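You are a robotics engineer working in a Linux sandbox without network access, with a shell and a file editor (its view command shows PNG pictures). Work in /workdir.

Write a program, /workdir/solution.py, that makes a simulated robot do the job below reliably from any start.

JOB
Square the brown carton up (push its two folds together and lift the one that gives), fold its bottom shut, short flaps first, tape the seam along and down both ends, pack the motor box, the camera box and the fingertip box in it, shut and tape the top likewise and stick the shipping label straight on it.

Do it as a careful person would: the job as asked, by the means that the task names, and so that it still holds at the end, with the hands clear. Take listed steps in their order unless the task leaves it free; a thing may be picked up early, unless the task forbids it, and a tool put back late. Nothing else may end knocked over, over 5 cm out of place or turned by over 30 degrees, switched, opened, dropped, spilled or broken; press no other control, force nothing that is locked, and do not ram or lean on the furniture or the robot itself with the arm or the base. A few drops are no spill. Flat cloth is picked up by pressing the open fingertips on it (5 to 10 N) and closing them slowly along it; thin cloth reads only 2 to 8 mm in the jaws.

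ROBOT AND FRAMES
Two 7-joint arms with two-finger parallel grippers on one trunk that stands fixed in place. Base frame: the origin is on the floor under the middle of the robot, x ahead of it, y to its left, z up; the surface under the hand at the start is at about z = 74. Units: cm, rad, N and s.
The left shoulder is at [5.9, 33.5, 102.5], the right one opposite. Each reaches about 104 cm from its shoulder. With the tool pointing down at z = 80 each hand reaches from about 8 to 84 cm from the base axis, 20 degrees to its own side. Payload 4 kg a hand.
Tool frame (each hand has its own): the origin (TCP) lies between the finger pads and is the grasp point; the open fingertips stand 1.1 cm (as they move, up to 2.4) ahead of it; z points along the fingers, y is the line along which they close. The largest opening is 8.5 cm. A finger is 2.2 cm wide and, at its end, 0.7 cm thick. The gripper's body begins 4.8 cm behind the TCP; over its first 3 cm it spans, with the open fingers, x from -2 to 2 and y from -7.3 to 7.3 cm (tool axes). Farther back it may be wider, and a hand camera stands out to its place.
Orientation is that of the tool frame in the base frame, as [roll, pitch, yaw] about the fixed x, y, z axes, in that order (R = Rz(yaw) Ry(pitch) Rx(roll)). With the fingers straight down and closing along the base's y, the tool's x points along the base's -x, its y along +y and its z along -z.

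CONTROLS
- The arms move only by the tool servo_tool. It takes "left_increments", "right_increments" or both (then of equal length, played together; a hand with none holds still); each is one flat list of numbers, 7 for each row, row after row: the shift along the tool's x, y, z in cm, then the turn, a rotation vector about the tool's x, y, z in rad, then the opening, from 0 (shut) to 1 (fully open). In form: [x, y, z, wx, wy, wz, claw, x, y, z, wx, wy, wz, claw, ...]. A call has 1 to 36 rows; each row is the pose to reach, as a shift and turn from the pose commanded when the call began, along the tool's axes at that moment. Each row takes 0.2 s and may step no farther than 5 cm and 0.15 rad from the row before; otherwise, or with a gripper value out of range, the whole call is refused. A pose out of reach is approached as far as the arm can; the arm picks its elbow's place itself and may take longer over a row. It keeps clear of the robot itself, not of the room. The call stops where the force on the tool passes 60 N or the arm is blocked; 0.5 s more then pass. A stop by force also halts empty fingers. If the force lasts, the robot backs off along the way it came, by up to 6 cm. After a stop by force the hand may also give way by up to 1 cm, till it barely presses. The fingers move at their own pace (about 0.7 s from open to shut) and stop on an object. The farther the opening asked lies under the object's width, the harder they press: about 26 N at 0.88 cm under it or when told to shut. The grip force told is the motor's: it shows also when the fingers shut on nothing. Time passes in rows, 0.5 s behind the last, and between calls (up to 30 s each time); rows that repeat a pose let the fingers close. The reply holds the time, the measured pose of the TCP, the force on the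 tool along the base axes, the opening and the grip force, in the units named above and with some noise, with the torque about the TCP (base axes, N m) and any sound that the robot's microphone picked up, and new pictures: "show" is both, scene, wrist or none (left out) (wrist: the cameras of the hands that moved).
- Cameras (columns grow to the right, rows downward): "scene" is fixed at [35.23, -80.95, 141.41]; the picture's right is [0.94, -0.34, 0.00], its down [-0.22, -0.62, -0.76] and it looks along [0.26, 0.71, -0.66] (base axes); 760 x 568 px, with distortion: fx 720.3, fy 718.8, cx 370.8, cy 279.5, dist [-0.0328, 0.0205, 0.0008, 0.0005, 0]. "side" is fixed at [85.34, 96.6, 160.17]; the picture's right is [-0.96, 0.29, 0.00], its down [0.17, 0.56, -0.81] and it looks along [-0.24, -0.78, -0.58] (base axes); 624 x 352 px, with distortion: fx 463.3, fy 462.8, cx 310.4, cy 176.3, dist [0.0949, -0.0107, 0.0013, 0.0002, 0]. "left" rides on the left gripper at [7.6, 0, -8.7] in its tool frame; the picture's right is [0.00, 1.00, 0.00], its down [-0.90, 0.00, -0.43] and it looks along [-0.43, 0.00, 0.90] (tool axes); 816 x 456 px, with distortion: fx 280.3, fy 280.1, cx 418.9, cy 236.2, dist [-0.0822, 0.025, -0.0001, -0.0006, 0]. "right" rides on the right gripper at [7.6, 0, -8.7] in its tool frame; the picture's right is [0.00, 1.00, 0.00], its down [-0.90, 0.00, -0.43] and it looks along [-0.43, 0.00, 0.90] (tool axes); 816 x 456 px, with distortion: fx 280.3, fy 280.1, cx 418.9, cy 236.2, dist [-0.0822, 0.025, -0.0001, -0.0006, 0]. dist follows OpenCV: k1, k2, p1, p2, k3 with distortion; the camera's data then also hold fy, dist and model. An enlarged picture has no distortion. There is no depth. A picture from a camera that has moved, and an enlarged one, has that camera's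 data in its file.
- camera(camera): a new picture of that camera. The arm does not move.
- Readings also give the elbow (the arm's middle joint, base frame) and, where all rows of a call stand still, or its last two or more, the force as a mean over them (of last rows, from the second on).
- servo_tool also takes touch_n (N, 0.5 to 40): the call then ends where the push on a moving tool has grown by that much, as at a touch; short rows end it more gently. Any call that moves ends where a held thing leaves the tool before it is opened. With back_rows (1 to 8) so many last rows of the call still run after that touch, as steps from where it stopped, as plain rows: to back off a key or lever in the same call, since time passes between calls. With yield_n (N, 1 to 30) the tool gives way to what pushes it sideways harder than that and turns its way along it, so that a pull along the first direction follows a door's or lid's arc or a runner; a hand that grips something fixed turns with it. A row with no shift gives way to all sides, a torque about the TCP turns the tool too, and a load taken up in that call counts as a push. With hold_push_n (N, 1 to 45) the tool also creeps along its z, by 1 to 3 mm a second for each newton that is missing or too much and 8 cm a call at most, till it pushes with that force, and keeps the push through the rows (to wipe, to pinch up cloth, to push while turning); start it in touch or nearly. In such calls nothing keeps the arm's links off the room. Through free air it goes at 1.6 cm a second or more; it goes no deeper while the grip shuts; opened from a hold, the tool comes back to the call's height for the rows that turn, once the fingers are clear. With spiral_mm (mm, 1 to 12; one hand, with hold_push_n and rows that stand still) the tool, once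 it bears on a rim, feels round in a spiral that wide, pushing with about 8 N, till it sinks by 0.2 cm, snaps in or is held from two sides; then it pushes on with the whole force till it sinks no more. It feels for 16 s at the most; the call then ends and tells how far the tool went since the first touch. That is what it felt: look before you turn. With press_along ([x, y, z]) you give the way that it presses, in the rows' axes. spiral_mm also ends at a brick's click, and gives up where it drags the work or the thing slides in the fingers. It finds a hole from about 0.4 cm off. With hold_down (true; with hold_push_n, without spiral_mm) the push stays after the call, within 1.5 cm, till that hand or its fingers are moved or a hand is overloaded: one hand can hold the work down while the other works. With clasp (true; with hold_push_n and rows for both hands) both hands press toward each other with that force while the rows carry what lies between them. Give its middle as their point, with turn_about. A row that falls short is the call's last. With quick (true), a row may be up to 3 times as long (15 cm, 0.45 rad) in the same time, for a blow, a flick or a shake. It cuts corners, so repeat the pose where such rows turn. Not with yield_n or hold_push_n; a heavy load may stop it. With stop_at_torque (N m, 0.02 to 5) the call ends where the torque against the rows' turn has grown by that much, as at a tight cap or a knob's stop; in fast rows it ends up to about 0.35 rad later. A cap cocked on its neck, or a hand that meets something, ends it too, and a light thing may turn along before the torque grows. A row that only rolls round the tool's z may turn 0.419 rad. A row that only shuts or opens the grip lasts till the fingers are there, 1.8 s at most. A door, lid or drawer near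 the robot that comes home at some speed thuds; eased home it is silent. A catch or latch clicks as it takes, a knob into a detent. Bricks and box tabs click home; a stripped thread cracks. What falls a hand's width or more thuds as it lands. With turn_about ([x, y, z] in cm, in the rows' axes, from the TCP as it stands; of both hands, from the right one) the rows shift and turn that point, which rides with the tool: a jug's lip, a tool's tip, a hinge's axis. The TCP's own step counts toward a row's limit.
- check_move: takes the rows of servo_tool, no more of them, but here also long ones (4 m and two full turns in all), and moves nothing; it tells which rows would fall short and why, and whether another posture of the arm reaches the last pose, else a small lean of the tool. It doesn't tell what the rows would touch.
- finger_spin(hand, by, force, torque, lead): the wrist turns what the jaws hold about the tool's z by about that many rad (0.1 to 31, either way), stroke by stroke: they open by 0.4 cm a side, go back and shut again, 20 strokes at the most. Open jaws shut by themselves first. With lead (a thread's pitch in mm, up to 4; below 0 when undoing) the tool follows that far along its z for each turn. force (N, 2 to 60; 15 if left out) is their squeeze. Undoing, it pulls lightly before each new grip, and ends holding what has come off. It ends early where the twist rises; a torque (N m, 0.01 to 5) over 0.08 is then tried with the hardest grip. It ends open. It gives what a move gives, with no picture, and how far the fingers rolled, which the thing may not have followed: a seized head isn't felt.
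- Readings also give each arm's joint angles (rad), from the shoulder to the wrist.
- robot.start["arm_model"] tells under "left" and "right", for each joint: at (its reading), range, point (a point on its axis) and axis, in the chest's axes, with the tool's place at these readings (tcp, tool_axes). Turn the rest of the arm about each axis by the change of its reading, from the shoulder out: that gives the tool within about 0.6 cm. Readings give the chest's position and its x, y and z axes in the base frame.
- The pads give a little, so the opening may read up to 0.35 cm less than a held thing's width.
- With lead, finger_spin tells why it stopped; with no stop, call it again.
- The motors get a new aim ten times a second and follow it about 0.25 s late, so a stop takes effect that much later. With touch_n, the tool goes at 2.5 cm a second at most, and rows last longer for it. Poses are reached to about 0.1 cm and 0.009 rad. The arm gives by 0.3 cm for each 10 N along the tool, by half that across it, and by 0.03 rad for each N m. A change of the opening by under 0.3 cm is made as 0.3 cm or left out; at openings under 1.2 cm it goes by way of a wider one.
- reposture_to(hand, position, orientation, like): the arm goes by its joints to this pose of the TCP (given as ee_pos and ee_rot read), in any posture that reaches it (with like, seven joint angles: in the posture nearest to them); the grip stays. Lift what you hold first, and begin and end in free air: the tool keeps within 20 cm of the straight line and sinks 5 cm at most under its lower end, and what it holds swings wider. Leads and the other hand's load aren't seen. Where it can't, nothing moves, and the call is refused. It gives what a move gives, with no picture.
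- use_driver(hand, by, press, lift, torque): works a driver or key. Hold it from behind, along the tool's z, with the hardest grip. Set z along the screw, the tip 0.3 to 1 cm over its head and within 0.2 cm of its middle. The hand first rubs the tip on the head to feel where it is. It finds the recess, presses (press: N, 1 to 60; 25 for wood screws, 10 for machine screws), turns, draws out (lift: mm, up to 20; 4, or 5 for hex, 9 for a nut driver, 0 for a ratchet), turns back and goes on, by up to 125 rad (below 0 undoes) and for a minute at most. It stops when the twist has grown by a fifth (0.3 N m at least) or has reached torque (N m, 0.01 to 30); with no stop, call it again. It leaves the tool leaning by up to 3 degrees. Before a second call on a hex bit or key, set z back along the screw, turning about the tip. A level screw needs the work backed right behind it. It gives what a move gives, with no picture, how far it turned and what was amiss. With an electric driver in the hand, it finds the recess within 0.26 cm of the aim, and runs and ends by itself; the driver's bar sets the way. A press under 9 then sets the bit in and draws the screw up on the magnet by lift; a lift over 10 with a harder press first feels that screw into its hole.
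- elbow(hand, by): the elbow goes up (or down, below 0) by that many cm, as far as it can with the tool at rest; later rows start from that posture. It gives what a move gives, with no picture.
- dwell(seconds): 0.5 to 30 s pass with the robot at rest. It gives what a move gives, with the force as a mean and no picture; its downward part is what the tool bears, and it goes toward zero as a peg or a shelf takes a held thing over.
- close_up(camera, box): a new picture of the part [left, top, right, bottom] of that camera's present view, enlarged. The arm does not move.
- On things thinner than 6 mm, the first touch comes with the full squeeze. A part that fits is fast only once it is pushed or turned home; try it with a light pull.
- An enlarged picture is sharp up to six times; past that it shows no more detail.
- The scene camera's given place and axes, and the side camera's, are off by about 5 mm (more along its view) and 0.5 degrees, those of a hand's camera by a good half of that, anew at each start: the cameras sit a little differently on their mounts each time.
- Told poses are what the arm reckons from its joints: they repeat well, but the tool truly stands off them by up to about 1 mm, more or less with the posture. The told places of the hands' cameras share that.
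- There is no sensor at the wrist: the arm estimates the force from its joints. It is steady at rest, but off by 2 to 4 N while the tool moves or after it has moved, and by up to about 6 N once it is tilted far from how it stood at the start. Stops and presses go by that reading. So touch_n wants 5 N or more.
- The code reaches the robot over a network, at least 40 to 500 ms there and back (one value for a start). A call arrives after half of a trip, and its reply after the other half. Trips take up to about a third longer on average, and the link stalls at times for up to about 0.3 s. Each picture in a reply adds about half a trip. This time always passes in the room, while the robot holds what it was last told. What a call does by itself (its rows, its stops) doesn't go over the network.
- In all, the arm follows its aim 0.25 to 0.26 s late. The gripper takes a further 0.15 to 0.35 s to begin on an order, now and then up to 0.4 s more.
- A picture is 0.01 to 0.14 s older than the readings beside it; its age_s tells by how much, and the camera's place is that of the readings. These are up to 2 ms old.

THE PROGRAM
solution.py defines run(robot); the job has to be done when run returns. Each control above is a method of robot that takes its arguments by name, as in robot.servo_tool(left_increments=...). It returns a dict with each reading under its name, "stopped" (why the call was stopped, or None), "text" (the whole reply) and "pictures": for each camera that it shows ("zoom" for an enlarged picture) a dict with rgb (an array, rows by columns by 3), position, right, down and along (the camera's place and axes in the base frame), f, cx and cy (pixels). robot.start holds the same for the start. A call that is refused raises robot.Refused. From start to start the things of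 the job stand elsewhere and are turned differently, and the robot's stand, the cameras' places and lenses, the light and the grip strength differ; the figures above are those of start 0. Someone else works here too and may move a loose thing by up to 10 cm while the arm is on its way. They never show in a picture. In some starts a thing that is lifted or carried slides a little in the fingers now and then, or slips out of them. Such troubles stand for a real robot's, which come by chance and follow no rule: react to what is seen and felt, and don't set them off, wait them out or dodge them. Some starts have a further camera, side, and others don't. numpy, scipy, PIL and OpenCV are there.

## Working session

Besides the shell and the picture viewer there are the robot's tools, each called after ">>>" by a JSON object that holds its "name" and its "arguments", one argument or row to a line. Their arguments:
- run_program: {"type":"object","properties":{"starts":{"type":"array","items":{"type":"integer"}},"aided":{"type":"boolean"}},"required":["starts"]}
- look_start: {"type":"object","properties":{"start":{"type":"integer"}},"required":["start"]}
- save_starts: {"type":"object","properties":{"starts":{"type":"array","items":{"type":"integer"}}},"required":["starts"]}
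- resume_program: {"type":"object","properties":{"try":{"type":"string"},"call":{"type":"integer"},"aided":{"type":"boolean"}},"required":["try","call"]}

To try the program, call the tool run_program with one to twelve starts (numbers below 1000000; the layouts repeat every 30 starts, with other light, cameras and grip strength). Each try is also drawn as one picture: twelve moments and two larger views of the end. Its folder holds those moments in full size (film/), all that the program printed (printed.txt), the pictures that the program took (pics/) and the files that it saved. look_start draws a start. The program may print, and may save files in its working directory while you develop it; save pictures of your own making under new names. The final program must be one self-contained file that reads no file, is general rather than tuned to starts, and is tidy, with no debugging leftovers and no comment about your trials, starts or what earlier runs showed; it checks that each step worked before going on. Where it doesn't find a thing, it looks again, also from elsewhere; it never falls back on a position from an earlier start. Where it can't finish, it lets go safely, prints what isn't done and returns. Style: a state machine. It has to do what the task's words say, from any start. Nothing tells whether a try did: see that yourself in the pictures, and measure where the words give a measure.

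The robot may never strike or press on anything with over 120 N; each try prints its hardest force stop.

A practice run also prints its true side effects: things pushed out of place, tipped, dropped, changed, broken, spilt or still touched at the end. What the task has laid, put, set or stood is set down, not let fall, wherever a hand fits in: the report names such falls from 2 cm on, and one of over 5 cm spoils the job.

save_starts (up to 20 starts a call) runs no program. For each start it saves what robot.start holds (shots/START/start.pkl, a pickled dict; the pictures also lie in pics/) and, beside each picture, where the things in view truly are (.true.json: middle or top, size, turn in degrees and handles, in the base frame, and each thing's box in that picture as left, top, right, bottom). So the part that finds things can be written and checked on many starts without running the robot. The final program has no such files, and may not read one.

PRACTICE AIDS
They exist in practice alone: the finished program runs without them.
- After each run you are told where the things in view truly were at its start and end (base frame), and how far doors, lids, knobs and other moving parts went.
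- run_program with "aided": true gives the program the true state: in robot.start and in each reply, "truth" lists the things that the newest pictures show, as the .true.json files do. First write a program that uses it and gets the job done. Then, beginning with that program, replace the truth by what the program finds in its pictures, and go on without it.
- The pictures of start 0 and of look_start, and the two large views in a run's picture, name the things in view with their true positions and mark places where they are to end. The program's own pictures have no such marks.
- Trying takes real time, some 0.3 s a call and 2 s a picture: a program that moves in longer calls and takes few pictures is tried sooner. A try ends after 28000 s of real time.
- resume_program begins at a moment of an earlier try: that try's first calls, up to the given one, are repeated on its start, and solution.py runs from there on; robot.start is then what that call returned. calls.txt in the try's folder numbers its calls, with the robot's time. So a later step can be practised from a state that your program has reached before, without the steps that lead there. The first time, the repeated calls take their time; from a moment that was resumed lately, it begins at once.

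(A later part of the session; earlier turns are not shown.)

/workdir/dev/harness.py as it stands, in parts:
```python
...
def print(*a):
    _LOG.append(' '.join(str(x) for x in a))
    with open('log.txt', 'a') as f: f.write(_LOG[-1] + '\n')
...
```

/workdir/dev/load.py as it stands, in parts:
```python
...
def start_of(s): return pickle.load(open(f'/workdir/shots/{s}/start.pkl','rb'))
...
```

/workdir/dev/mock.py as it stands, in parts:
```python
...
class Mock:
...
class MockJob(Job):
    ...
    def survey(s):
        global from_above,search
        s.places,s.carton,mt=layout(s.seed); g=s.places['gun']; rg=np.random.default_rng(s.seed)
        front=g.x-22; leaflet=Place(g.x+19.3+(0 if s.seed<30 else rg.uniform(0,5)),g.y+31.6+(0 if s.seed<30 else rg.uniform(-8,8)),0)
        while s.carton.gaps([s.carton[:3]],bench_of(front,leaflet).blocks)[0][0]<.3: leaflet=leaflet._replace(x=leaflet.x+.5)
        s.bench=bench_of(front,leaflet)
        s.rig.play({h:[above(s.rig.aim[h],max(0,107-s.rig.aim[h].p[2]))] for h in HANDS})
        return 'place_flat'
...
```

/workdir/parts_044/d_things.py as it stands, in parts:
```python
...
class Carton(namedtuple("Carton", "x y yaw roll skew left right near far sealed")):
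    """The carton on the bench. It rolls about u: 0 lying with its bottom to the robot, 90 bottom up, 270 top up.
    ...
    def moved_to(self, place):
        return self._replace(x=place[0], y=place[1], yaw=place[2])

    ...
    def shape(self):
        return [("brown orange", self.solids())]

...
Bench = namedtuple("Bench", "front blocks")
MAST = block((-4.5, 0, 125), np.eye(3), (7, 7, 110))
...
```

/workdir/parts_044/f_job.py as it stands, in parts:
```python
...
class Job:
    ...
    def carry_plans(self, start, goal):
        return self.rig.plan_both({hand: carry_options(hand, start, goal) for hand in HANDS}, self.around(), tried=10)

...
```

```bash
cd /workdir
cat dev/load.py; cat dev/state.py; cat > dev/fmap.py <<'EOF'
# feasibility maps: python3 dev/fmap.py seed|- work...
import sys
args=sys.argv[1:]; sys.argv=sys.argv[:1]; __name__='x'
exec(open('/workdir/dev/mock.py').read())
seed=args[0]
m=Mock(start_of(0 if seed=='-' else int(seed))); job=MockJob(m,0 if seed=='-' else int(seed),0); job.survey()
if seed=='-': job.places={}; job.bench=Bench(20,[MAST])
bot=Carton(0,0,0,90,90,0,0,0,0,False); top=Carton(0,0,0,-90,90,0,0,0,0,True)
W={'tapeB':(bot,job.taping_plans),'bottom':(bot,job.bottom_plans),'shortB':(bot,job.short_plans),'tapeT':(top,job.taping_plans),'top':(top,job.top_plans),'pack':(top,job.packing_plans),'shortT':(top,job.short_plans),
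   'carryB':(bot,lambda c:job.carry_plans(c._replace(roll=0),c)),'carryT':(top,lambda c:job.carry_plans(c._replace(roll=0),c))}
xs=[38,42,46,50,54]; ys=[-12,-18,-24,-30]
for w in args[1:]:
    c,f=W[w]; t=time.time(); print(w,' x:',xs,' yaw -8 | 4 | 16 | 28')
    for y in ys:
        print('%4d'%y,' | '.join(' '.join('%2.0f'%v if v<99 else ' .' for v in [_co(lambda:f(c.moved_to((x,y,yaw)))) for x in xs]) for yaw in (-8,4,16,28)),flush=True)
    print('   %.2f s each'%((time.time()-t)/80))
EOF
export OMP_NUM_THREADS=1; python3 dev/fmap.py - tapeB bottom shortB carryB shortT > tmp/fA.txt 2>&1 & python3 dev/fmap.py - tapeT top pack carryT > tmp/fB.txt 2>&1; wait; cat tmp/fA.txt tmp/fB.txt
```

```text
import pickle,json,glob,re,sys,time,os
for f in sorted(glob.glob('/workdir/parts/[a-z]_*.py')): exec(compile(open(f).read(),f,'exec'))
sys.path.insert(0,'/workdir/tmp')
def pic(path):
    d=json.load(open(path[:-4]+'.json')); d['rgb']=cv2.imread(path)[:,:,::-1].copy(); return d
def start_of(s): return pickle.load(open(f'/workdir/shots/{s}/start.pkl','rb'))
def truth(s):
    T={}
    for f in glob.glob(f'/workdir/shots/{s%30}/pics/*.true.json'):
        for t in json.load(open(f))['things']: T[t['name']]=t
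    return T
def survey037(s):
    class R_: start=start_of(s)
    rig=Rig(R_); d=f'/workdir/runs/037_start{s}'
    Q=[np.array(re.findall(r'\[(.*?)\]',l)[1].split(),float) for l in open(d+'/printed.txt') if l.startswith(('left','right'))]
    B=[np.vstack([rig.balls(h) for h in HANDS])]+[np.vstack([rig.arms['left'].balls(Q[k],1.),rig.arms['right'].balls(Q[k+1],1.)]) for k in (0,2)]
    return {h:[View(pic(p),b) for p,b in zip(sorted(glob.glob(d+f'/pics/*_{h}.png')),B)] for h in HANDS}
# offline access to a run: J=job_at(run,call), V=views(run,[pic numbers],job)
import sys; _argv=sys.argv; __name__='m'
exec(open('/workdir/dev/mock.py').read())
def rundir(run): return run if run.startswith('/') else '/workdir/runs/'+run
def load_state(run,call=None):
    fs=sorted(glob.glob(rundir(run)+'/state_*.txt')); f=fs[-1] if call is None else [f for f in fs if int(f.split('_')[-0+[i for i,p in enumerate(f.split('_')) if p.endswith('/state')][0]+1])<=call][-1]
    return eval(re.sub(r'short=([^,]*),',r'left=\1, right=\1,',open(f).read()),{**globals(),'array':lambda x,shape=None,dtype=float:np.array(x,dtype).reshape(shape or np.shape(x)),'float64':np.float64,'nan':np.nan})
def job_at(run,call=None):
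    S=load_state(run,call); m=Mock({**S['rig']['reading'],**S['start']}); job=MockJob(m,0,0)
    job.__dict__.update(S['job']); job.rig.aim,job.rig.load=S['rig']['aim'],S['rig']['load']; job.troubles=Counter(); job.state=S['state']; return job
def picfiles(run): return sorted([f for f in glob.glob(rundir(run)+'/pics/*.png') if re.search('left|right',f)],key=lambda f:int(os.path.basename(f).split('_')[0]))[-len(glob.glob(rundir(run)+'/balls_*.npy')):]
def views(run,nums,job):
    F=picfiles(run); out=[]
    for n in nums:
        f=F[n-1]; hand='left' if 'left' in os.path.basename(f) else 'right'
        v=View(pic(f),np.load(rundir(run)+'/balls_%03d.npy'%n)); v.calibrate(job.mounts[hand],job.gains[hand]); out.append(v)
    return out
def overlay(v,shape,scale=1):
    im=cv2.resize(v.rgb[:,:,::-1].copy(),None,fx=scale,fy=scale)
    for _,solids in shape:
        for o in v.outlines(np.asarray(solids)): cv2.polylines(im,[cv2.convexHull(np.clip(o*scale,-3000,3000).astype(np.int32))],True,(0,255,0),1)
    return im
tapeB  x: [38, 42, 46, 50, 54]  yaw -8 | 4 | 16 | 28
 -12  .  .  .  .  . |  .  .  .  .  . |  7  5  4  5  7 |  .  . 12  3  3
 -18  .  .  .  .  . |  6 12  .  .  . |  6  4  4  6  8 |  .  .  4  3  3
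 -24  .  .  .  .  . |  6  8  .  .  . |  6  4  5  7 14 |  .  .  4  4  6
 -30  .  .  .  .  . |  8 13  .  .  . |  6  6  7  7  . |  .  .  6  7  7
   0.67 s each
bottom  x: [38, 42, 46, 50, 54]  yaw -8 | 4 | 16 | 28
 -12  2  2  2  2  2 |  2  2  2  2  3 |  2  2  2  3  3 |  2  2  3  3  4
 -18  2  2  2  2  2 |  2  2  2  2  3 |  2  2  2  3  3 |  4  4  4  4  4
 -24  2  2  2  2  2 |  2  2  2  2  3 |  4  3  3  3  3 |  .  5  5  5  5
 -30  2  2  2  2  2 |  5  3  2  3  3 |  .  6  4  4  4 |  .  . 14 17  .
   0.40 s each
shortB  x: [38, 42, 46, 50, 54]  yaw -8 | 4 | 16 | 28
 -12  2  2  2  2  2 |  2  2  2  2  2 |  3  2  2  2  2 |  4  3  3  3  4
 -18  2  2  2  2  2 |  2  2  2  2  2 |  2  2  2  3  3 |  4  3  3  4  9
 -24  2  2  2  2  2 |  2  2  2  2  2 |  2  3  3  3  4 |  3  4  5  9  .
 -30  2  2  2  3  3 |  2  2  3  3  4 |  4  4  4  5  9 |  5  7  .  .  .
   0.27 s each
carryB  x: [38, 42, 46, 50, 54]  yaw -8 | 4 | 16 | 28
 -12  4  2  1  1  1 |  .  4  2  1  1 |  .  .  4  2  2 | 11  5  4  4  6
 -18  2  1  1  1  1 |  4  2  2  1  2 |  5  3  2  1  2 |  2  2  2  3  .
 -24  2  2  1  1  1 |  2  2  1  2  1 |  2  2  2  2  3 |  1  2  2  7  .
 -30  2  1  1  1  1 |  1  2  1  1  2 |  1  2  2  3  . |  2  2  6  .  .
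   0.61 s each
shortT  x: [38, 42, 46, 50, 54]  yaw -8 | 4 | 16 | 28
 -12  2  1  1  1  1 |  2  1  1  1  1 |  4  2  2  1  1 |  .  6  3  2  2
 -18  2  1  1  1  1 |  2  1  1  1  1 |  3  2  1  1  1 |  5  3  3  2  3
 -24  2  1  1  1  1 |  1  1  1  1  1 |  2  1  1  2  2 |  2  2  2  3  4
 -30  2  1  1  1  1 |  1  1  1  1  1 |  1  2  2  2  3 |  2  3  3  5  .
   0.29 s each
tapeT  x: [38, 42, 46, 50, 54]  yaw -8 | 4 | 16 | 28
 -12  .  .  .  .  . |  .  .  .  .  . |  . 10  6  6  . |  .  .  5  3  3
 -18  .  .  .  .  . |  .  .  .  .  . |  .  .  5  5  6 |  .  .  7  4  4
 -24  .  .  .  .  . |  .  . 19  .  . |  . 10  6  4  7 |  .  .  6  5  4
 -30  .  .  .  .  . |  .  .  .  .  . |  .  9  7  8  . |  .  . 11  7  8
   0.44 s each
top  x: [38, 42, 46, 50, 54]  yaw -8 | 4 | 16 | 28
 -12  6  6  6  5  5 |  8  5  4  4  4 |  6  5  4  4  5 |  5  4  4  4  5
 -18  6  4  4  4  4 |  6  4  4  4  4 |  5  4  4  4  4 | 11  6  4  4  5
 -24  5  4  4  4  4 |  4  4  4  4  4 | 14  9  4  4  5 |  . 14  8  8  9
 -30  4  4  4  4  4 | 15  9  4  4  4 |  . 15  8  5  5 |  .  . 14 14  9
   0.59 s each
pack  x: [38, 42, 46, 50, 54]  yaw -8 | 4 | 16 | 28
 -12  6  6  6  7  8 |  6  6  6  6  7 |  6  6  6  6  7 |  6  6  6  6  6
 -18  6  6  7  9  9 |  6  6  6  8  9 |  6  6  6  7  9 |  6  6  6  6  8
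 -24  7  8  9 10 12 |  6  7  9 10 12 |  6  6  8 11 12 |  6  6  7 16 12
 -30  9 14 12 12 12 |  9 16 12 12 12 |  9 12 12 12 12 |  8 12 12 12 12
   0.10 s each
carryT  x: [38, 42, 46, 50, 54]  yaw -8 | 4 | 16 | 28
 -12  4  2  2  1  3 |  .  3  3  2  4 |  .  .  7  4  5 | 14  8  8  .  .
 -18  2  2  2  4  3 |  5  3  2  3  6 |  8  4  4  4  9 |  4  4  6  .  .
 -24  1  3  4  4  4 |  3  3  3  5  5 |  3  3  4  7  . |  3  4  .  .  .
 -30  5  4  4  4  4 |  3  4  4  5  8 |  3  4  7  .  . |  4  8  .  .  .
   0.60 s each
```

```bash
cd /workdir; for s in 0 3 7 11 17 21; do echo "--- $s"; grep -E "^(==|[a-z]|  > station|  > plan)|STOP|snap|REFUSED" runs/044_start$s/log.txt | sed -E 's/^== ([a-z_]+) +call ([0-9]+) +t ([0-9]+).*/\n\1@\2/; s/^  > plan (.)[a-z]* #([0-9]+) cost /\1\2:/; s/^  > station Carton\(([^ ]+ [^ ]+ [^ ]+).*/[\1]/; s/^  #([0-9]+) [0-9]+s ([a-z_:0-9]+).*(STOP.{0,60}|snap).*/<#\1 \2 \3>/; s/stopped in row [0-9]+ //' | tr '\n' ' ' | sed 's/  */ /g' ; echo; done
```

```text
--- 0
 survey@0 place_flat@15 l3:0.4 r1:0.3 place_flat@24 open_up@28 l0:0.8 r0:1.2 square@39 r4:0.8 l3:2.1 square@59 turn@65 [50.0 -18.0 16.0] l22:0.4 r1:1.2 turn@78 fold_short@82 l0:1.2 r0:1.2 fold_short@93 fold_bottom@97 l0:1.1 r1:2.3 fold_bottom@106 fetch_gun@110 r0:0.1 tape@119 l3:2.2 r0:1.2 <#137 tape:32 STOP (left hand): the held thing left the tool;> l4:0.2 l34:3.4 <#164 tape:47 snap> return_gun@164 r0:0.4 <#171 return_gun:11 STOP (right hand): the force on the tool chang> check_tape@173 turn@182 [50.0 -18.0 16.0] l20:1.0 r0:1.2 turn@198 [50.0 -18.0 16.0] l20:1.0 r8:3.9 turn@216 pack@220 l12:0.6 stow@230 l1:7.6 pack@240 l13:0.6 pack: the camera box has been moved pack@252 l12:0.6 stow@266 l0:8.4 REFUSED reposture_to it found no way there; nothing moved REFUSED reposture_to it found no way there;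 nothing moved REFUSED reposture_to it found no way there; nothing moved pack@279 r1:0.3 stow@296 r5:5.4 <#303 set_down:6 STOP (right hand): the force on the tool change> pack@306 fold_short@306 l0:0.7 r0:0.5 fold_short@319 fold_top@323 l3:3.6 r0:0.4 r1:0.8 fold_top@340 fetch_gun@346 r0:0.3 tape@355 l5:2.0 r0:2.0 REFUSED reposture_to it found no way there; nothing moved <#370 tape:27 snap> <#374 tape:32 STOP (left hand): the held thing left the tool;> l4:0.4 l0:1.9 <#395 tape:40 snap> <#401 tape:47 snap> tape@401 l5:2.1 r0:1.5 <#418 tape:27 snap> l4:0.3 l30:2.3 <#444 tape:42 snap> return_gun@448 r0:0.5 REFUSED reposture_to it found no way there; nothing moved <#456 return_gun:11 STOP (right hand): the force on the tool chang> check_tape@458 take_label@462 l2:1.1 lay_label@474 l0:0.4 r0:0.2 press_label@489 r0:0.0 
--- 3
 survey@0 place_flat@15 l7:1.0 r1:0.4 place_flat@24 open_up@28 l4:1.1 r1:1.0 square@38 l2:2.4 r0:0.1 square@57 turn@63 [52.0 -20.0 16.0] l24:0.4 r0:1.5 <#75 carry:8 STOP (left hand): the held thing left the tool;> turn@77 fold_short@81 l0:1.4 r1:1.3 fold_short@93 l0:1.2 r1:1.3 fold_short@106 fold_bottom@110 l2:2.1 r4:1.3 fold_bottom@120 fetch_gun@126 r0:0.1 tape@135 l5:2.2 r0:0.8 REFUSED reposture_to it found no way there; nothing moved REFUSED reposture_to it found no way there; nothing moved REFUSED reposture_to it found no way there; nothing moved <#156 tape:32 STOP (left hand): the held thing left the tool;> l2:1.0 l46:3.7 <#185 tape:47 snap> return_gun@185 r0:0.4 REFUSED reposture_to it found no way there; nothing moved <#193 return_gun:11 STOP (right hand): the force on the tool chang> check_tape@195 turn@203 [50.0 -28.0 16.0] l5:0.2 r0:1.4 <#218 carry:6 STOP (left hand): the held thing left the tool;> turn: (left hand): the held thing left the tool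; the commanded pose is now the measured one turn@220 [52.0 -28.0 16.0] l5:0.1 r0:2.2 turn@235 [44.0 -28.0 8.0] l5:0.1 r1:0.1 [50.0 -28.0 16.0] l15:0.9 r8:3.2 <#265 carry:8 STOP (right hand): the held thing left the tool> turn@267 pack@273 r12:0.7 stow@286 r1:4.1 <#293 set_down:6 STOP (right hand): the force on the tool change> pack@296 r12:0.7 stow@315 r0:7.2 <#322 set_down:6 STOP (right hand): the force on the tool change> pack@325 r0:0.5 stow@344 r5:4.5 <#351 set_down:6 STOP (right hand): the force on the tool change> pack@354 fold_short@354 l0:0.6 r0:1.5 fold_short@371 fold_top@375 l3:3.7 r0:0.4 r0:0.7 fold_top@390 fetch_gun@396 r0:0.1 tape@405 l5:1.9 r0:1.5 <#419 tape:27 snap> <#423 tape:32 STOP (left hand): the held thing left the tool;> l2:1.0 <#434 tape:36 STOP (right hand): the arm was blocked (forear> tape: (right hand): the arm was blocked (forearm on the robot's body); the commanded pose is now the measured one tape@436 REFUSED reposture_to it found no way there; nothing moved <#438 watch:3 snap> REFUSED reposture_to it found no way there; nothing moved l5:1.8 r0:1.7 <#456 tape:27 snap> l2:1.0 l46:3.2 <#481 tape:42 snap> return_gun@486 r0:0.4 <#495 return_gun:11 STOP (right hand): the force on the tool chang> check_tape@497 take_label@501 l0:0.5 lay_label@512 l0:0.3 REFUSED reposture_to it found no way there; nothing moved REFUSED reposture_to it found no way there; nothing moved r0:0.2 press_label@528 r0:0.0 
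--- 7
 survey@0 place_flat@15 l7:0.9 r1:0.3 place_flat@24 open_up@28 l0:1.8 r1:0.8 square@38 l3:2.2 r0:0.1 square@59 turn@65 > station TROUBLE None turn: there is no place to work on the carton turn@65 > station TROUBLE None turn: there is no place to work on the carton turn@69 > station TROUBLE None turn: there is no place to work on the carton turn@72 > station TROUBLE None turn: there is no place to work on the carton 
--- 11
 survey@0 place_flat@15 l3:0.4 r0:1.8 place_flat@24 open_up@28 l5:2.2 r0:1.8 square@39 l2:2.7 r4:0.9 square@58 turn@64 [44.0 -28.0 8.0] l18:0.4 r6:2.0 <#74 carry:8 STOP (left hand): the held thing left the tool;> turn@76 fold_short@80 l0:1.3 r0:0.8 fold_short@92 l0:1.2 r0:1.1 fold_short@105 l0:1.2 r0:1.1 fold_short@118 l0:1.2 r0:1.1 fold_short@131 l0:1.2 r0:1.1 fold_short@144 l0:1.2 r0:1.1 fold_short@157 l0:1.2 r0:1.1 fold_short@170 l0:1.2 r0:1.1 fold_short@183 l0:1.2 r0:1.1 fold_short@196 fold_bottom@200 l1:1.7 r1:1.2 fold_bottom@210 fetch_gun@214 r0:0.1 tape@223 l3:2.3 r0:1.6 REFUSED reposture_to it found no way there; nothing moved <#244 tape:32 STOP (left hand): the held thing left the tool;> l2:1.0 l46:4.5 <#268 tape:42 snap> return_gun@273 r0:0.5 REFUSED reposture_to it found no way there; nothing moved REFUSED reposture_to it found no way there; nothing moved <#282 return_gun:11 STOP (right hand): the force on the tool chang> check_tape@284 turn@292 [46.0 -30.0 8.0] l10:0.2 r5:2.3 turn@310 [40.0 -28.0 8.0] l10:0.2 r0:0.1 [54.0 -26.0 16.0] l10:1.2 r13:3.0 turn@340 pack@344 r12:0.6 stow@357 r1:3.8 <#364 set_down:6 STOP (right hand): the force on the tool change> pack@367 r13:0.8 stow@384 r0:2.3 <#391 set_down:6 STOP (right hand): the force on the tool change> pack@394 r4:2.8 stow@411 r3:8.4 <#418 set_down:6 STOP (right hand): the force on the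 tool change> pack@421 fold_short@421 l0:0.6 r1:1.1 fold_short@434 fold_top@438 l3:3.4 r0:0.4 r8:1.3 fold_top@455 fetch_gun@461 > station TROUBLE None fetch_gun: there is no place to work on the carton fetch_gun@463 > station TROUBLE None fetch_gun: there is no place to work on the carton fetch_gun@463 > station TROUBLE None fetch_gun: there is no place to work on the carton fetch_gun@463 > station TROUBLE None fetch_gun: there is no place to work on the carton 
--- 17
 survey@0 place_flat@15 open_up@15 l2:0.3 r0:0.8 square@25 l2:2.8 r4:0.7 square@46 turn@52 [48.0 -20.0 16.0] l24:0.4 r1:1.1 <#64 carry:8 STOP (left hand): the held thing left the tool;> turn@66 fold_short@70 l0:1.4 r0:1.1 fold_short@84 fold_bottom@88 l1:1.5 r0:1.5 fold_bottom@97 fetch_gun@103 r0:0.5 tape@113 l5:2.3 r0:0.6 <#131 tape:32 STOP (left hand): the held thing left the tool;> l4:0.2 l17:2.9 <#158 tape:47 snap> return_gun@158 r0:0.5 REFUSED reposture_to it found no way there; nothing moved <#166 return_gun:11 STOP (right hand): the force on the tool chang> check_tape@168 turn@176 [48.0 -22.0 16.0] l20:1.1 r3:2.0 turn@192 [48.0 -20.0 16.0] l15:1.7 r5:3.1 turn@210 pack@214 [54.0 -20.0 8.0] l10:0.9 r5:0.1 pack@227 r12:1.6 stow@244 r1:4.1 <#251 set_down:6 STOP (right hand): the force on the tool change> pack@254 [54.0 -20.0 8.0] l0:0.3 r13:0.1 pack@273 r12:0.8 stow@290 r0:2.4 <#297 set_down:6 STOP (right hand): the force on the tool change> pack@300 r1:0.8 stow@317 r5:4.0 <#324 set_down:6 STOP (right hand): the force on the tool change> pack@327 fold_short@327 l0:0.6 r0:0.1 fold_short@340 fold_top@344 l3:3.7 r0:0.4 r0:0.8 fold_top@361 fetch_gun@366 [48.0 -20.0 16.0] l5:1.9 r15:0.1 r0:0.4 tape@391 l5:2.2 r0:1.9 <#404 tape:27 snap> <#408 tape:32 STOP (left hand): the held thing left the tool;> l4:0.4 l30:0.6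 <#431 tape:40 snap> <#436 tape:47 snap> tape@436 l3:2.0 r0:1.8 <#454 tape:27 snap> l4:0.4 l6:0.6 <#479 tape:42 snap> return_gun@483 r0:0.5 REFUSED reposture_to it found no way there; nothing moved REFUSED reposture_to it found no way there; nothing moved <#492 return_gun:11 STOP (right hand): the force on the tool chang> check_tape@494 take_label@498 l2:1.1 lay_label@510 l0:0.4 r0:0.3 press_label@524 r0:0.0 
--- 21
 survey@0 place_flat@15 l3:0.4 r1:0.3 place_flat@24 open_up@28 l0:1.1 r3:1.9 square@38 l2:2.4 r0:0.6 square@57 turn@63 [46.0 -22.0 16.0] l23:0.4 r1:1.0 turn@76 fold_short@80 l0:1.2 r1:1.3 fold_short@93 fold_bottom@97 l1:1.6 r1:1.4 fold_bottom@107 fetch_gun@111 r0:0.1 tape@120 l5:2.2 r0:1.2 REFUSED reposture_to it found no way there; nothing moved REFUSED reposture_to it found no way there; nothing moved REFUSED reposture_to it found no way there; nothing moved <#144 tape:32 STOP (left hand): the held thing left the tool;> l4:0.2 l30:0.9 <#170 tape:47 snap> return_gun@170 r0:0.5 REFUSED reposture_to it found no way there; nothing moved REFUSED reposture_to it found no way there; nothing moved REFUSED reposture_to it found no way there; nothing moved <#180 return_gun:11 STOP (right hand): the force on the tool chang> check_tape@182 turn@190 [46.0 -28.0 8.0] l10:0.8 r0:1.1 turn@209 [56.0 -24.0 16.0] l21:1.3 r14:7.5 turn@226 pack@230 r6:0.5 stow@243 r1:4.2 <#250 set_down:6 STOP (right hand): the force on the tool change> pack@253 r12:0.7 pack: the camera box is not in the jaws pack@271 l6:0.8 pack@286 r12:0.7 stow@302 r0:2.4 <#309 set_down:6 STOP (right hand): the force on the tool change> pack@312 r0:1.3 stow@329 r5:7.3 <#336 set_down:6 STOP (right hand): the force on the tool change> pack@339 fold_short@339 l0:0.6 r1:1.1 fold_short@352 fold_top@356 l3:3.4 r0:0.4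 r8:1.3 fold_top@373 fetch_gun@379 [48.0 -24.0 16.0] l0:0.8 r0:0.1 r0:0.2 tape@403 l5:1.8 r0:2.8 REFUSED reposture_to it found no way there; nothing moved REFUSED reposture_to it found no way there; nothing moved <#420 tape:27 snap> <#425 tape:32 STOP (left hand): the held thing left the tool;> l4:0.4 l6:0.5 <#447 tape:40 snap> <#453 tape:47 snap> tape@453 REFUSED reposture_to it found no way there; nothing moved l5:1.5 r0:2.6 <#469 tape:27 snap> l4:0.2 l6:0.3 <#495 tape:42 snap> return_gun@500 r0:0.4 <#507 return_gun:11 STOP (right hand): the force on the tool chang> check_tape@509 take_label@513 l0:1.0 lay_label@524 l0:0.4 r0:0.3 press_label@539 r0:0.0 
```

```bash
cd /workdir; cat dev/lg.sh; dev/lg.sh 044_start0 355 448 all | grep -v "agreement\|pic" | cut -c1-130
```

```text
#!/bin/bash
# dev/lg.sh run from_call to_call [all] : compact log
awk -v a=$2 -v b=$3 '{ if (match($0,/#[0-9]+ /) && $1 ~ /^#/) n=substr($1,2)+0; if ($1=="==") n=$4+0; if (n>=a && n<=b) print }' /workdir/runs/$1/log.txt | if [ -z "$4" ]; then grep -v " repo .*w[0-9.]* $\| pic[0-9]\|> agreement\|> confirm $"; else cat; fi | sed 's/\.0\b//g; s/, /,/g; s/ -0\b/ 0/g; s/stopped in row/row/' | cut -c1-${W:-200}
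  #355 849s fetch_gun:16 S r[50.5,-57.4,99.4] F[1,1,-6] w2.20 
== tape  call 355  t 849  cpu 99
  > measure_grip True Grip(-6 0.8 45)
  > plan left #5 cost 2
  #357 854s tape:8 repo l[48.8,-10.3,97.7] F[-2,0,2] w0.00 
  > plan right #0 cost 2
   REFUSED reposture_to it found no way there; nothing moved
  #358 858s tape:8 repo r[69.1,-49.4,105.9] F[-0,3,-7] w2.20 
  #359 861s tape:8 repo r[73.1,-52.6,110.8] F[1,2,-7] w2.20 
  #360 864s tape:8 repo r[67.6,-51.2,106.6] F[2,1,-5] w2.20 
  #361 868s tape:8 repo r[54,-35.4,109.9] F[1,0,-7] w2.20 
  #362 869s tape:8 S l[48.8,-10.3,97.8] F[-1,1,1] w8.48 r[54,-35.4,109.9] F[0,0,-5] w2.20 
  > confirm 
  #364 870s tape:10 S l[48.8,-10.3,97.8] F[-1,1,1] w8.48 
  #365 872s tape:10 S l[48.8,-10.4,87.8] F[-2,-1,10] w8.53 
  #366 874s tape:10 S l[48.9,-10.5,85.9] F[-5,2,20] w8.72 
  > measure_grip True Grip(-6.2 0.8 46.1)
  #368 876s tape:23 S r[53.5,-33.4,97.6] F[1,0,-5] w2.20 
  #369 878s tape:25 S r[53,-31.5,97.7] F[3,-6,-6] w2.20 heard: rip 
  #370 879s tape:27 S r[52.8,-30.8,100.7] F[1,-4,-6] w2.20 heard: rip,snap,rip 
  #371 882s tape:29 S r[51.6,-26,106] F[2,-0,-3] w2.20 heard: rip 
  #372 883s tape:30 S r[51.7,-25.9,106] F[1,-1,5] w2.20 
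  #373 887s tape:31 S r[48.9,-14.7,105] F[1,0,2] w2.20 heard: rip,rip 
  #374 888s tape:32 S l[48.8,-10.3,89.7] F[-2,1,2] w8.48 STOP row 3 (left hand): the held thing left the tool; the commanded pose 
  #375 889s tape:32 S l[48.7,-10.2,91.7] F[-2,1,2] w8.48 
  #376 891s tape:32 S l[48.7,-10.2,91.7] F[-2,1,2] w0.00 
  > plan left #4 cost 0.4
  #377 893s tape:32 repo l[65.1,4.2,98.8] F[-1,1,2] w0.00 
  #378 902s tape:32 repo l[66.7,-6.8,102.3] F[-2,0,2] w0.00 
  #379 904s tape:32 repo l[57.6,-9.9,91.8] F[-2,1,3] w0.00 
  #380 906s tape:32 S l[57.5,-9.9,91.8] F[-1,0,3] w0.00 
  #381 907s tape:32 S l[57.5,-10,88] F[-2,2,2] w0.00 
  #382 908s tape:32 S l[57.5,-10,86.8] F[-4,6,18] w0.00 
  #383 909s tape:33 S r[48.9,-14.6,105] F[2,2,2] w2.20 
  #384 911s tape:33 S r[48.8,-14.6,104.9] F[2,3,4] w2.20 
  #385 914s tape:34 S r[46.7,-5.5,103.1] F[2,-1,4] w2.20 heard: rip,rip 
  #386 916s tape:36 S r[44.5,3.6,100.9] F[2,-2,4] w2.24 heard: rip,rip 
  #387 918s tape:37 S l[57.5,-10,92.7] F[-3,2,2] w0.00 
  #388 919s tape:37 S l[57.5,-10,92.7] F[-3,2,2] w0.00 
  > plan left #0 cost 1.9
  #389 924s tape:37 repo l[77.1,-29,114.6] F[-2,0,5] w0.00 
  #390 928s tape:37 repo l[52.1,-24.3,97.7] F[-0,2,1] w0.00 
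  #391 929s tape:37 S l[52.1,-24.3,97.5] F[-1,1,2] w8.40 
  #392 931s tape:37 S l[52.1,-24.2,87.2] F[-1,2,2] w8.53 
  #393 933s tape:37 S l[52.1,-24.2,85.9] F[-5,8,19] w8.56 
  #394 935s tape:38 S r[44,5.6,99.1] F[-2,7,-5] w2.20 heard: rip,rip 
  #395 937s tape:40 S r[44,5.6,95.6] F[-2,6,-5] w2.20 heard: rip,snap,rip 
  #396 939s tape:42 S r[44.5,3.1,96.2] F[-2,12,-1] w2.20 heard: rip 
  #397 941s tape:44 S r[44.1,5.9,95.5] F[2,2,-6] w2.20 
  #398 943s tape:45 S l[52.2,-24.2,97.6] F[-0,2,0] w8.53 
  #399 946s tape:46 repo l[61.2,18.6,106.9] F[-0,0,1] w8.53 
  #400 948s tape:46 repo l[42,46.1,112] F[0,1,-1] w8.53 
  #401 950s tape:47 S r[44.5,3.9,108.5] F[-1,2,-7] w2.20 heard: snap 
== tape  call 401  t 950  cpu 101
  > measure_grip True Grip(-6.3 0.8 45.6)
  #403 951s watch:3 repo r[46.1,0.2,110.7] F[-0,3,-6] w2.20 
  #404 955s watch:3 repo r[51.2,-32.9,114.7] F[-1,1,-5] w2.20 
  #405 957s watch:3 repo r[42,-46,112] F[-2,1,-4] w2.20 
  #406 964s watch:3 repo l[46.2,1.9,104.4] F[1,3,1] w8.53 
  > watch Carton(50.7 -18.1 13.6 -90 92.1 90 90 81.8 85.9 1) true ([50.6,-18.2,79.2],14,'bbf:90 btf:90 bw:91 fbf:90 ftf:90 lbf:90 
  > plan left #5 cost 2.1
  #408 969s tape:8 repo l[48.9,-10.4,97.7] F[-3,1,3] w8.53 
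  > plan right #0 cost 1.5
  #409 973s tape:8 repo r[54.1,-35.4,110.2] F[1,0,-7] w2.20 
  #410 974s tape:8 S l[48.8,-10.4,97.7] F[-3,2,3] w8.53 r[54,-35.5,110.2] F[2,2,-6] w2.20 
  > confirm 
  #412 975s tape:10 S l[48.8,-10.4,97.7] F[-3,2,2] w8.53 
  #413 977s tape:10 S l[48.8,-10.4,87.2] F[-3,1,2] w8.53 
  #414 978s tape:10 S l[48.9,-10.4,85.9] F[-3,4,21] w8.56 
  > measure_grip True Grip(-6.3 0.8 45.6)
  #416 981s tape:23 S r[53.6,-33.8,97.7] F[1,1,-6] w2.20 
  #417 982s tape:25 S r[53.1,-31.7,97.7] F[2,-5,-6] w2.20 heard: rip 
  #418 984s tape:27 S r[52.9,-31,100.7] F[2,-5,-7] w2.20 heard: rip,snap,rip 
  #419 987s tape:29 S r[51.8,-26.2,106] F[0,-1,2] w2.20 heard: rip,rip 
  #420 990s tape:31 S r[49,-14.8,104.9] F[1,0,1] w2.20 heard: rip,rip 
  #421 992s tape:32 S l[48.8,-10.3,91.8] F[-1,1,1] w8.53 
  #422 994s tape:32 S l[48.8,-10.4,91.7] F[-2,-0,1] w0.00 
  > plan left #4 cost 0.3
  #423 995s tape:32 repo l[52.6,-7.4,96.2] F[-5,-1,1] w0.00 
  #424 998s tape:32 repo l[63.3,-1,86.9] F[-1,2,3] w0.00 
  #425 1001s tape:32 repo l[61.9,-5.6,97.8] F[-3,0,0] w0.00 
  #426 1002s tape:32 repo l[57.6,-10,91.7] F[-2,2,1] w0.00 
  #427 1004s tape:32 S l[57.6,-10.1,91.8] F[-1,2,1] w0.00 
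  #428 1004s tape:32 S l[57.6,-10,88.1] F[-1,1,2] w0.00 
  #429 1006s tape:32 S l[57.6,-10.1,86.8] F[-3,4,18] w0.00 
  #430 1007s tape:33 S r[49,-14.8,104.9] F[1,-0,2] w2.20 
  #431 1009s tape:33 S r[49,-14.7,104.9] F[1,0,3] w2.20 
  #432 1012s tape:34 S r[46.8,-5.5,103.2] F[2,-2,5] w2.20 heard: rip,rip 
  #433 1014s tape:36 S r[44.6,3.8,101] F[1,-2,4] w2.20 heard: rip,rip 
  #434 1016s tape:37 S l[57.6,-10.1,92.9] F[-1,0,1] w0.00 
  #435 1017s tape:37 S l[57.6,-10.1,92.9] F[-1,0,1] w0.00 
  > plan left #30 cost 2.3
  #436 1018s tape:37 repo l[58.2,-7,100.4] F[-3,2,0] w0.00 
  #437 1021s tape:37 repo l[55.8,-16.4,104.8] F[-1,2,-0] w0.00 
  #438 1022s tape:37 repo l[51.7,-20.5,97.6] F[1,2,2] w0.00 
  #439 1023s tape:37 S l[51.6,-20.5,97.6] F[0,2,1] w8.04 
  #440 1025s tape:37 S l[51.6,-20.5,87.2] F[-2,2,2] w8.53 
  #441 1027s tape:37 S l[51.6,-20.6,85.9] F[-4,6,18] w8.56 
  #442 1029s tape:38 S r[44.1,5.8,99.2] F[-2,7,-3] w2.20 heard: rip,rip 
  #443 1031s tape:40 S r[44,5.8,95.8] F[-1,6,-4] w2.20 heard: rip 
  #444 1033s tape:42 S r[44.6,3.1,96.3] F[-2,11,-4] w2.20 heard: snap,rip,snap 
  #445 1035s tape:44 S r[44.1,5.9,95.6] F[1,-2,-5] w2.20 
  #446 1037s tape:45 S l[51.6,-20.6,97.6] F[-1,1,-0] w8.53 
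  #447 1042s tape:46 repo l[42,46,112] F[-0,1,1] w8.53 
  #448 1043s tape:47 S r[44.6,4,108.7] F[1,2,-7] w2.20 
== return_gun  call 448  t 1043  cpu 102
```

```bash
cd /workdir; python3 - <<'EOF'
import cv2,numpy as np,glob
ims=[]
for s,f in ((0,'11'),(0,'10'),(17,'11'),(21,'11'),(3,'11'),(0,'07')):
    im=cv2.imread(glob.glob(f'runs/044_start{s}/film/{f}_*.png')[0]); print(im.shape)
    h,w=im.shape[:2]
    ims.append(im)
cv2.imwrite('tmp/a.png',np.vstack([np.hstack([cv2.resize(i[220:540,180:520],None,fx=1.3,fy=1.3,interpolation=cv2.INTER_CUBIC) for i in ims[k:k+3]]) for k in (0,3)]))
EOF
```

```text
(400, 640, 3)
(400, 640, 3)
(400, 640, 3)
(400, 640, 3)
(400, 640, 3)
(400, 640, 3)
```

View /workdir/tmp/a.png

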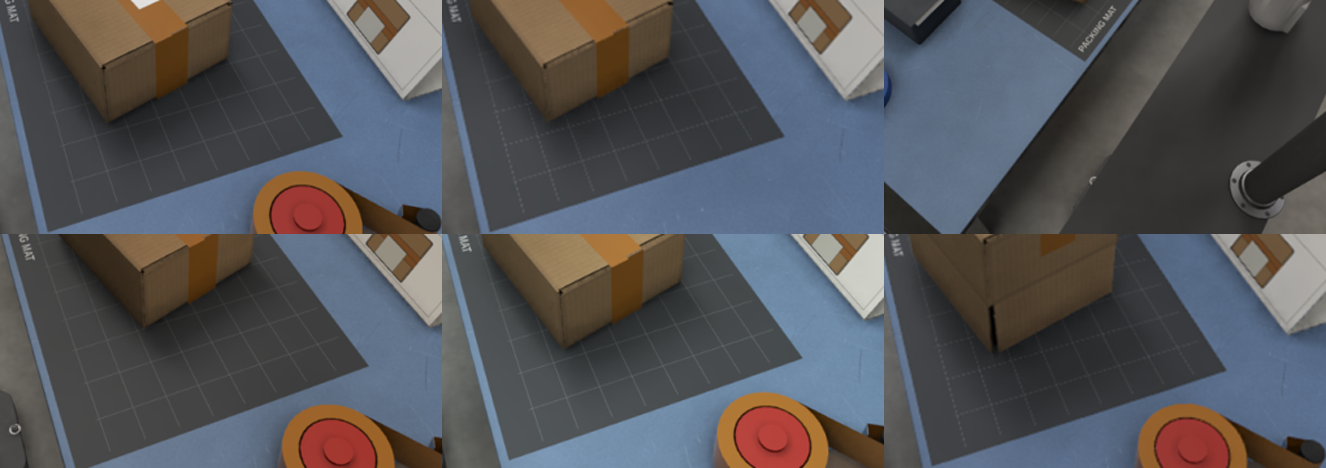

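```bash
cd /workdir; grep -n "pic" runs/044_start0/log.txt | awk '{print $2,$3,$4}' | tr '\n' ' ' | cut -c1-1800; grep "tape_contrasts" runs/044_start*/log.txt | cut -c1-120 | grep -v "nan, nan, nan, nan" | head -30; python3 - <<'EOF'
import cv2,numpy as np,glob
ims=[]
for s,f in ((0,'07'),(0,'06'),(21,'07'),(21,'06')):
    im=cv2.imread(glob.glob(f'runs/044_start{s}/film/{f}_*.png')[0])
    ims.append(cv2.resize(im[40:330,150:450],None,fx=1.1,fy=1.1,interpolation=cv2.INTER_CUBIC))
cv2.imwrite('tmp/a.png',np.hstack(ims))
EOF
```

```text
#2 pic1 left #3 pic2 right #6 pic3 left #7 pic4 right #10 pic5 left #11 pic6 right #14 pic7 left #15 pic8 right #19 pic9 left #20 pic10 right #27 pic11 left #28 pic12 right #33 pic13 left #34 pic14 right #42 pic15 left #43 pic16 right #48 pic17 left #49 pic18 right #64 pic19 left #65 pic20 right #71 pic21 left #72 pic22 right #81 pic23 left #82 pic24 right #83 pic25 left #84 pic26 right #88 pic27 left #89 pic28 right #96 pic29 left #97 pic30 right #101 pic31 left #102 pic32 right #109 pic33 left #110 pic34 right #112 pic35 right #116 pic36 right #120 pic37 right #126 pic38 left #130 pic39 right #165 pic40 right #169 pic41 right #177 pic42 left #178 pic43 right #180 pic44 left #182 pic45 right #185 pic46 left #186 pic47 right #191 pic48 left #192 pic49 right #201 pic50 left #202 pic51 right #209 pic52 left #210 pic53 right #219 pic54 left #220 pic55 right #222 pic56 left #223 586s pick:2 #224 587s pick:2 #225 588s pick:3 #226 pic57 left #227 589s pick:6 #228 591s pick:7 #229 593s pick:8 #230 595s pick:12 #234 pic58 right #235 pic59 left #240 pic60 left #243 pic61 left #244 pic62 right #246 pic63 left #247 627s pick:2 #248 628s pick:2 #249 629s pick:3 #250 pic64 left #255 pic65 left #256 pic66 right #258 pic67 left #259 651s pick:2 #260 652s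 pick:2 #261 653s pick:3 #262 pic68 left #263 654s pick:6 #264 656s pick:7 #265 658s pick:8 #266 660s pick:12 #273 pic69 right #274 pic70 left #279 pic71 left #282 pic72 left #283 pic73 right #285 pic74 left #286 697s pick:2 #287 700s pick:2 #288 702s pick:2 #289 705s pick:2 #290 706s pick:2 #291 707s pick:3 #292 pic75 right #293 708s pick:6 #294 710s pick:7 #295 712s pick:8 #296 714s pick:12 #300 pic76 left #301 pic77 right #306 pic78 right #309 pic79 left #310 pic80 right #314 pic81 left #315 pic82 right #322 pic83 left #323 pic84 ri
runs/044_start0/log.txt:  > tape_contrasts [0.72, 0.72, 0.62, 0.6, 0.61, 0.59, 0.58, 0.57, 0.56, 0.61, 0.64]
runs/044_start0/log.txt:  > tape_contrasts [0.72, 0.72, 0.62, 0.6, 0.61, 0.59, 0.58, 0.57, 0.56, 0.61, 0.64]
runs/044_start0/log.txt:  > tape_contrasts [0.73, 0.74, 0.62, 0.6, 0.6, 0.59, 0.58, 0.56, 0.54, 0.66, 0.66]
runs/044_start0/log.txt:  > tape_contrasts [0.73, 0.74, 0.62, 0.6, 0.6, 0.59, 0.58, 0.56, 0.54, 0.66, 0.66]
runs/044_start0/log.txt:  > tape_contrasts [0.73, 0.74, 0.62, 0.6, 0.6, 0.59, 0.58, 0.56, 0.54, 0.66, 0.66]
runs/044_start0/log.txt:  > tape_contrasts [-0.01, 0.0, 0.03, -0.01, -0.01, -0.01, -0.01, -0.01, -0.03, -0.01, -0.02]
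runs/044_start0/log.txt:  > tape_contrasts [0.01, 0.0, -0.03, 0.02, 0.02, 0.03, 0.03, 0.03, -0.02, 0.01, 0.0]
runs/044_start0/log.txt:  > tape_contrasts [0.82, 0.82, 0.64, 0.62, 0.6, 0.59, 0.56, 0.54, 0.53, 0.86, 0.84]
runs/044_start0/log.txt:  > tape_contrasts [0.82, 0.82, 0.64, 0.62, 0.6, 0.59, 0.56, 0.54, 0.53, 0.86, 0.84]
runs/044_start11/log.txt:  > tape_contrasts [0.73, 0.76, 0.65, 0.62, 0.6, 0.58, 0.55, 0.54, 0.51, 0.65, 0.61]
runs/044_start11/log.txt:  > tape_contrasts [0.73, 0.76, 0.65, 0.62, 0.6, 0.58, 0.55, 0.54, 0.51, 0.65, 0.61]
runs/044_start11/log.txt:  > tape_contrasts [0.73, 0.75, 0.65, 0.61, 0.6, 0.57, 0.54, 0.54, 0.53, 0.58, 0.61]
runs/044_start11/log.txt:  > tape_contrasts [0.73, 0.75, 0.65, 0.61, 0.6, 0.57, 0.54, 0.54, 0.53, 0.58, 0.61]
runs/044_start11/log.txt:  > tape_contrasts [0.73, 0.75, 0.65, 0.61, 0.6, 0.57, 0.54, 0.54, 0.53, 0.58, 0.61]
runs/044_start11/log.txt:  > tape_contrasts [-0.0, 0.31, -0.01, -0.01, -0.01, -0.01, -0.01, -0.01, 0.03, -0.01, -0.01]
runs/044_start11/log.txt:  > tape_contrasts [0.0, -0.0, -0.02, 0.03, 0.02, 0.02, 0.02, 0.02, -0.03, -0.0, 0.0]
runs/044_start17/log.txt:  > tape_contrasts [0.9, 0.89, 0.57, 0.56, 0.55, 0.54, 0.53, 0.51, 0.51, 0.59, 0.48]
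runs/044_start17/log.txt:  > tape_contrasts [0.9, 0.89, 0.57, 0.56, 0.55, 0.54, 0.53, 0.51, 0.51, 0.59, 0.48]
runs/044_start17/log.txt:  > tape_contrasts [0.87, 0.89, 0.57, 0.56, 0.55, 0.54, 0.54, 0.52, 0.51, 0.56, 0.47]
runs/044_start17/log.txt:  > tape_contrasts [0.87, 0.89, 0.57, 0.56, 0.55, 0.54, 0.54, 0.52, 0.51, 0.56, 0.47]
runs/044_start17/log.txt:  > tape_contrasts [0.87, 0.89, 0.57, 0.56, 0.55, 0.54, 0.54, 0.52, 0.51, 0.56, 0.47]
runs/044_start17/log.txt:  > tape_contrasts [0.0, 0.03, 0.03, -0.01, -0.02, -0.01, -0.01, -0.01, -0.03, 0.0, -0.02]
runs/044_start17/log.txt:  > tape_contrasts [0.0, 0.0, -0.04, 0.03, 0.01, -0.02, 0.02, 0.03, -0.03, -0.0, 0.01]
runs/044_start17/log.txt:  > tape_contrasts [0.86, 0.88, 0.58, 0.57, 0.56, 0.54, 0.52, 0.49, 0.47, 0.76, 0.78]
runs/044_start17/log.txt:  > tape_contrasts [0.86, 0.88, 0.58, 0.57, 0.56, 0.54, 0.52, 0.49, 0.47, 0.76, 0.78]
runs/044_start21/log.txt:  > tape_contrasts [0.82, 0.83, 0.58, 0.56, 0.56, 0.54, 0.53, 0.5, 0.49, 0.47, 0.46]
runs/044_start21/log.txt:  > tape_contrasts [0.82, 0.83, 0.58, 0.56, 0.56, 0.54, 0.53, 0.5, 0.49, 0.47, 0.46]
runs/044_start21/log.txt:  > tape_contrasts [0.82, 0.86, 0.57, 0.55, 0.55, 0.53, 0.52, 0.5, 0.48, 0.5, 0.47]
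runs/044_start21/log.txt:  > tape_contrasts [0.82, 0.86, 0.57, 0.55, 0.55, 0.53, 0.52, 0.5, 0.48, 0.5, 0.47]
runs/044_start21/log.txt:  > tape_contrasts [0.82, 0.86, 0.57, 0.55, 0.55, 0.53, 0.52, 0.5, 0.48, 0.5, 0.47]
```

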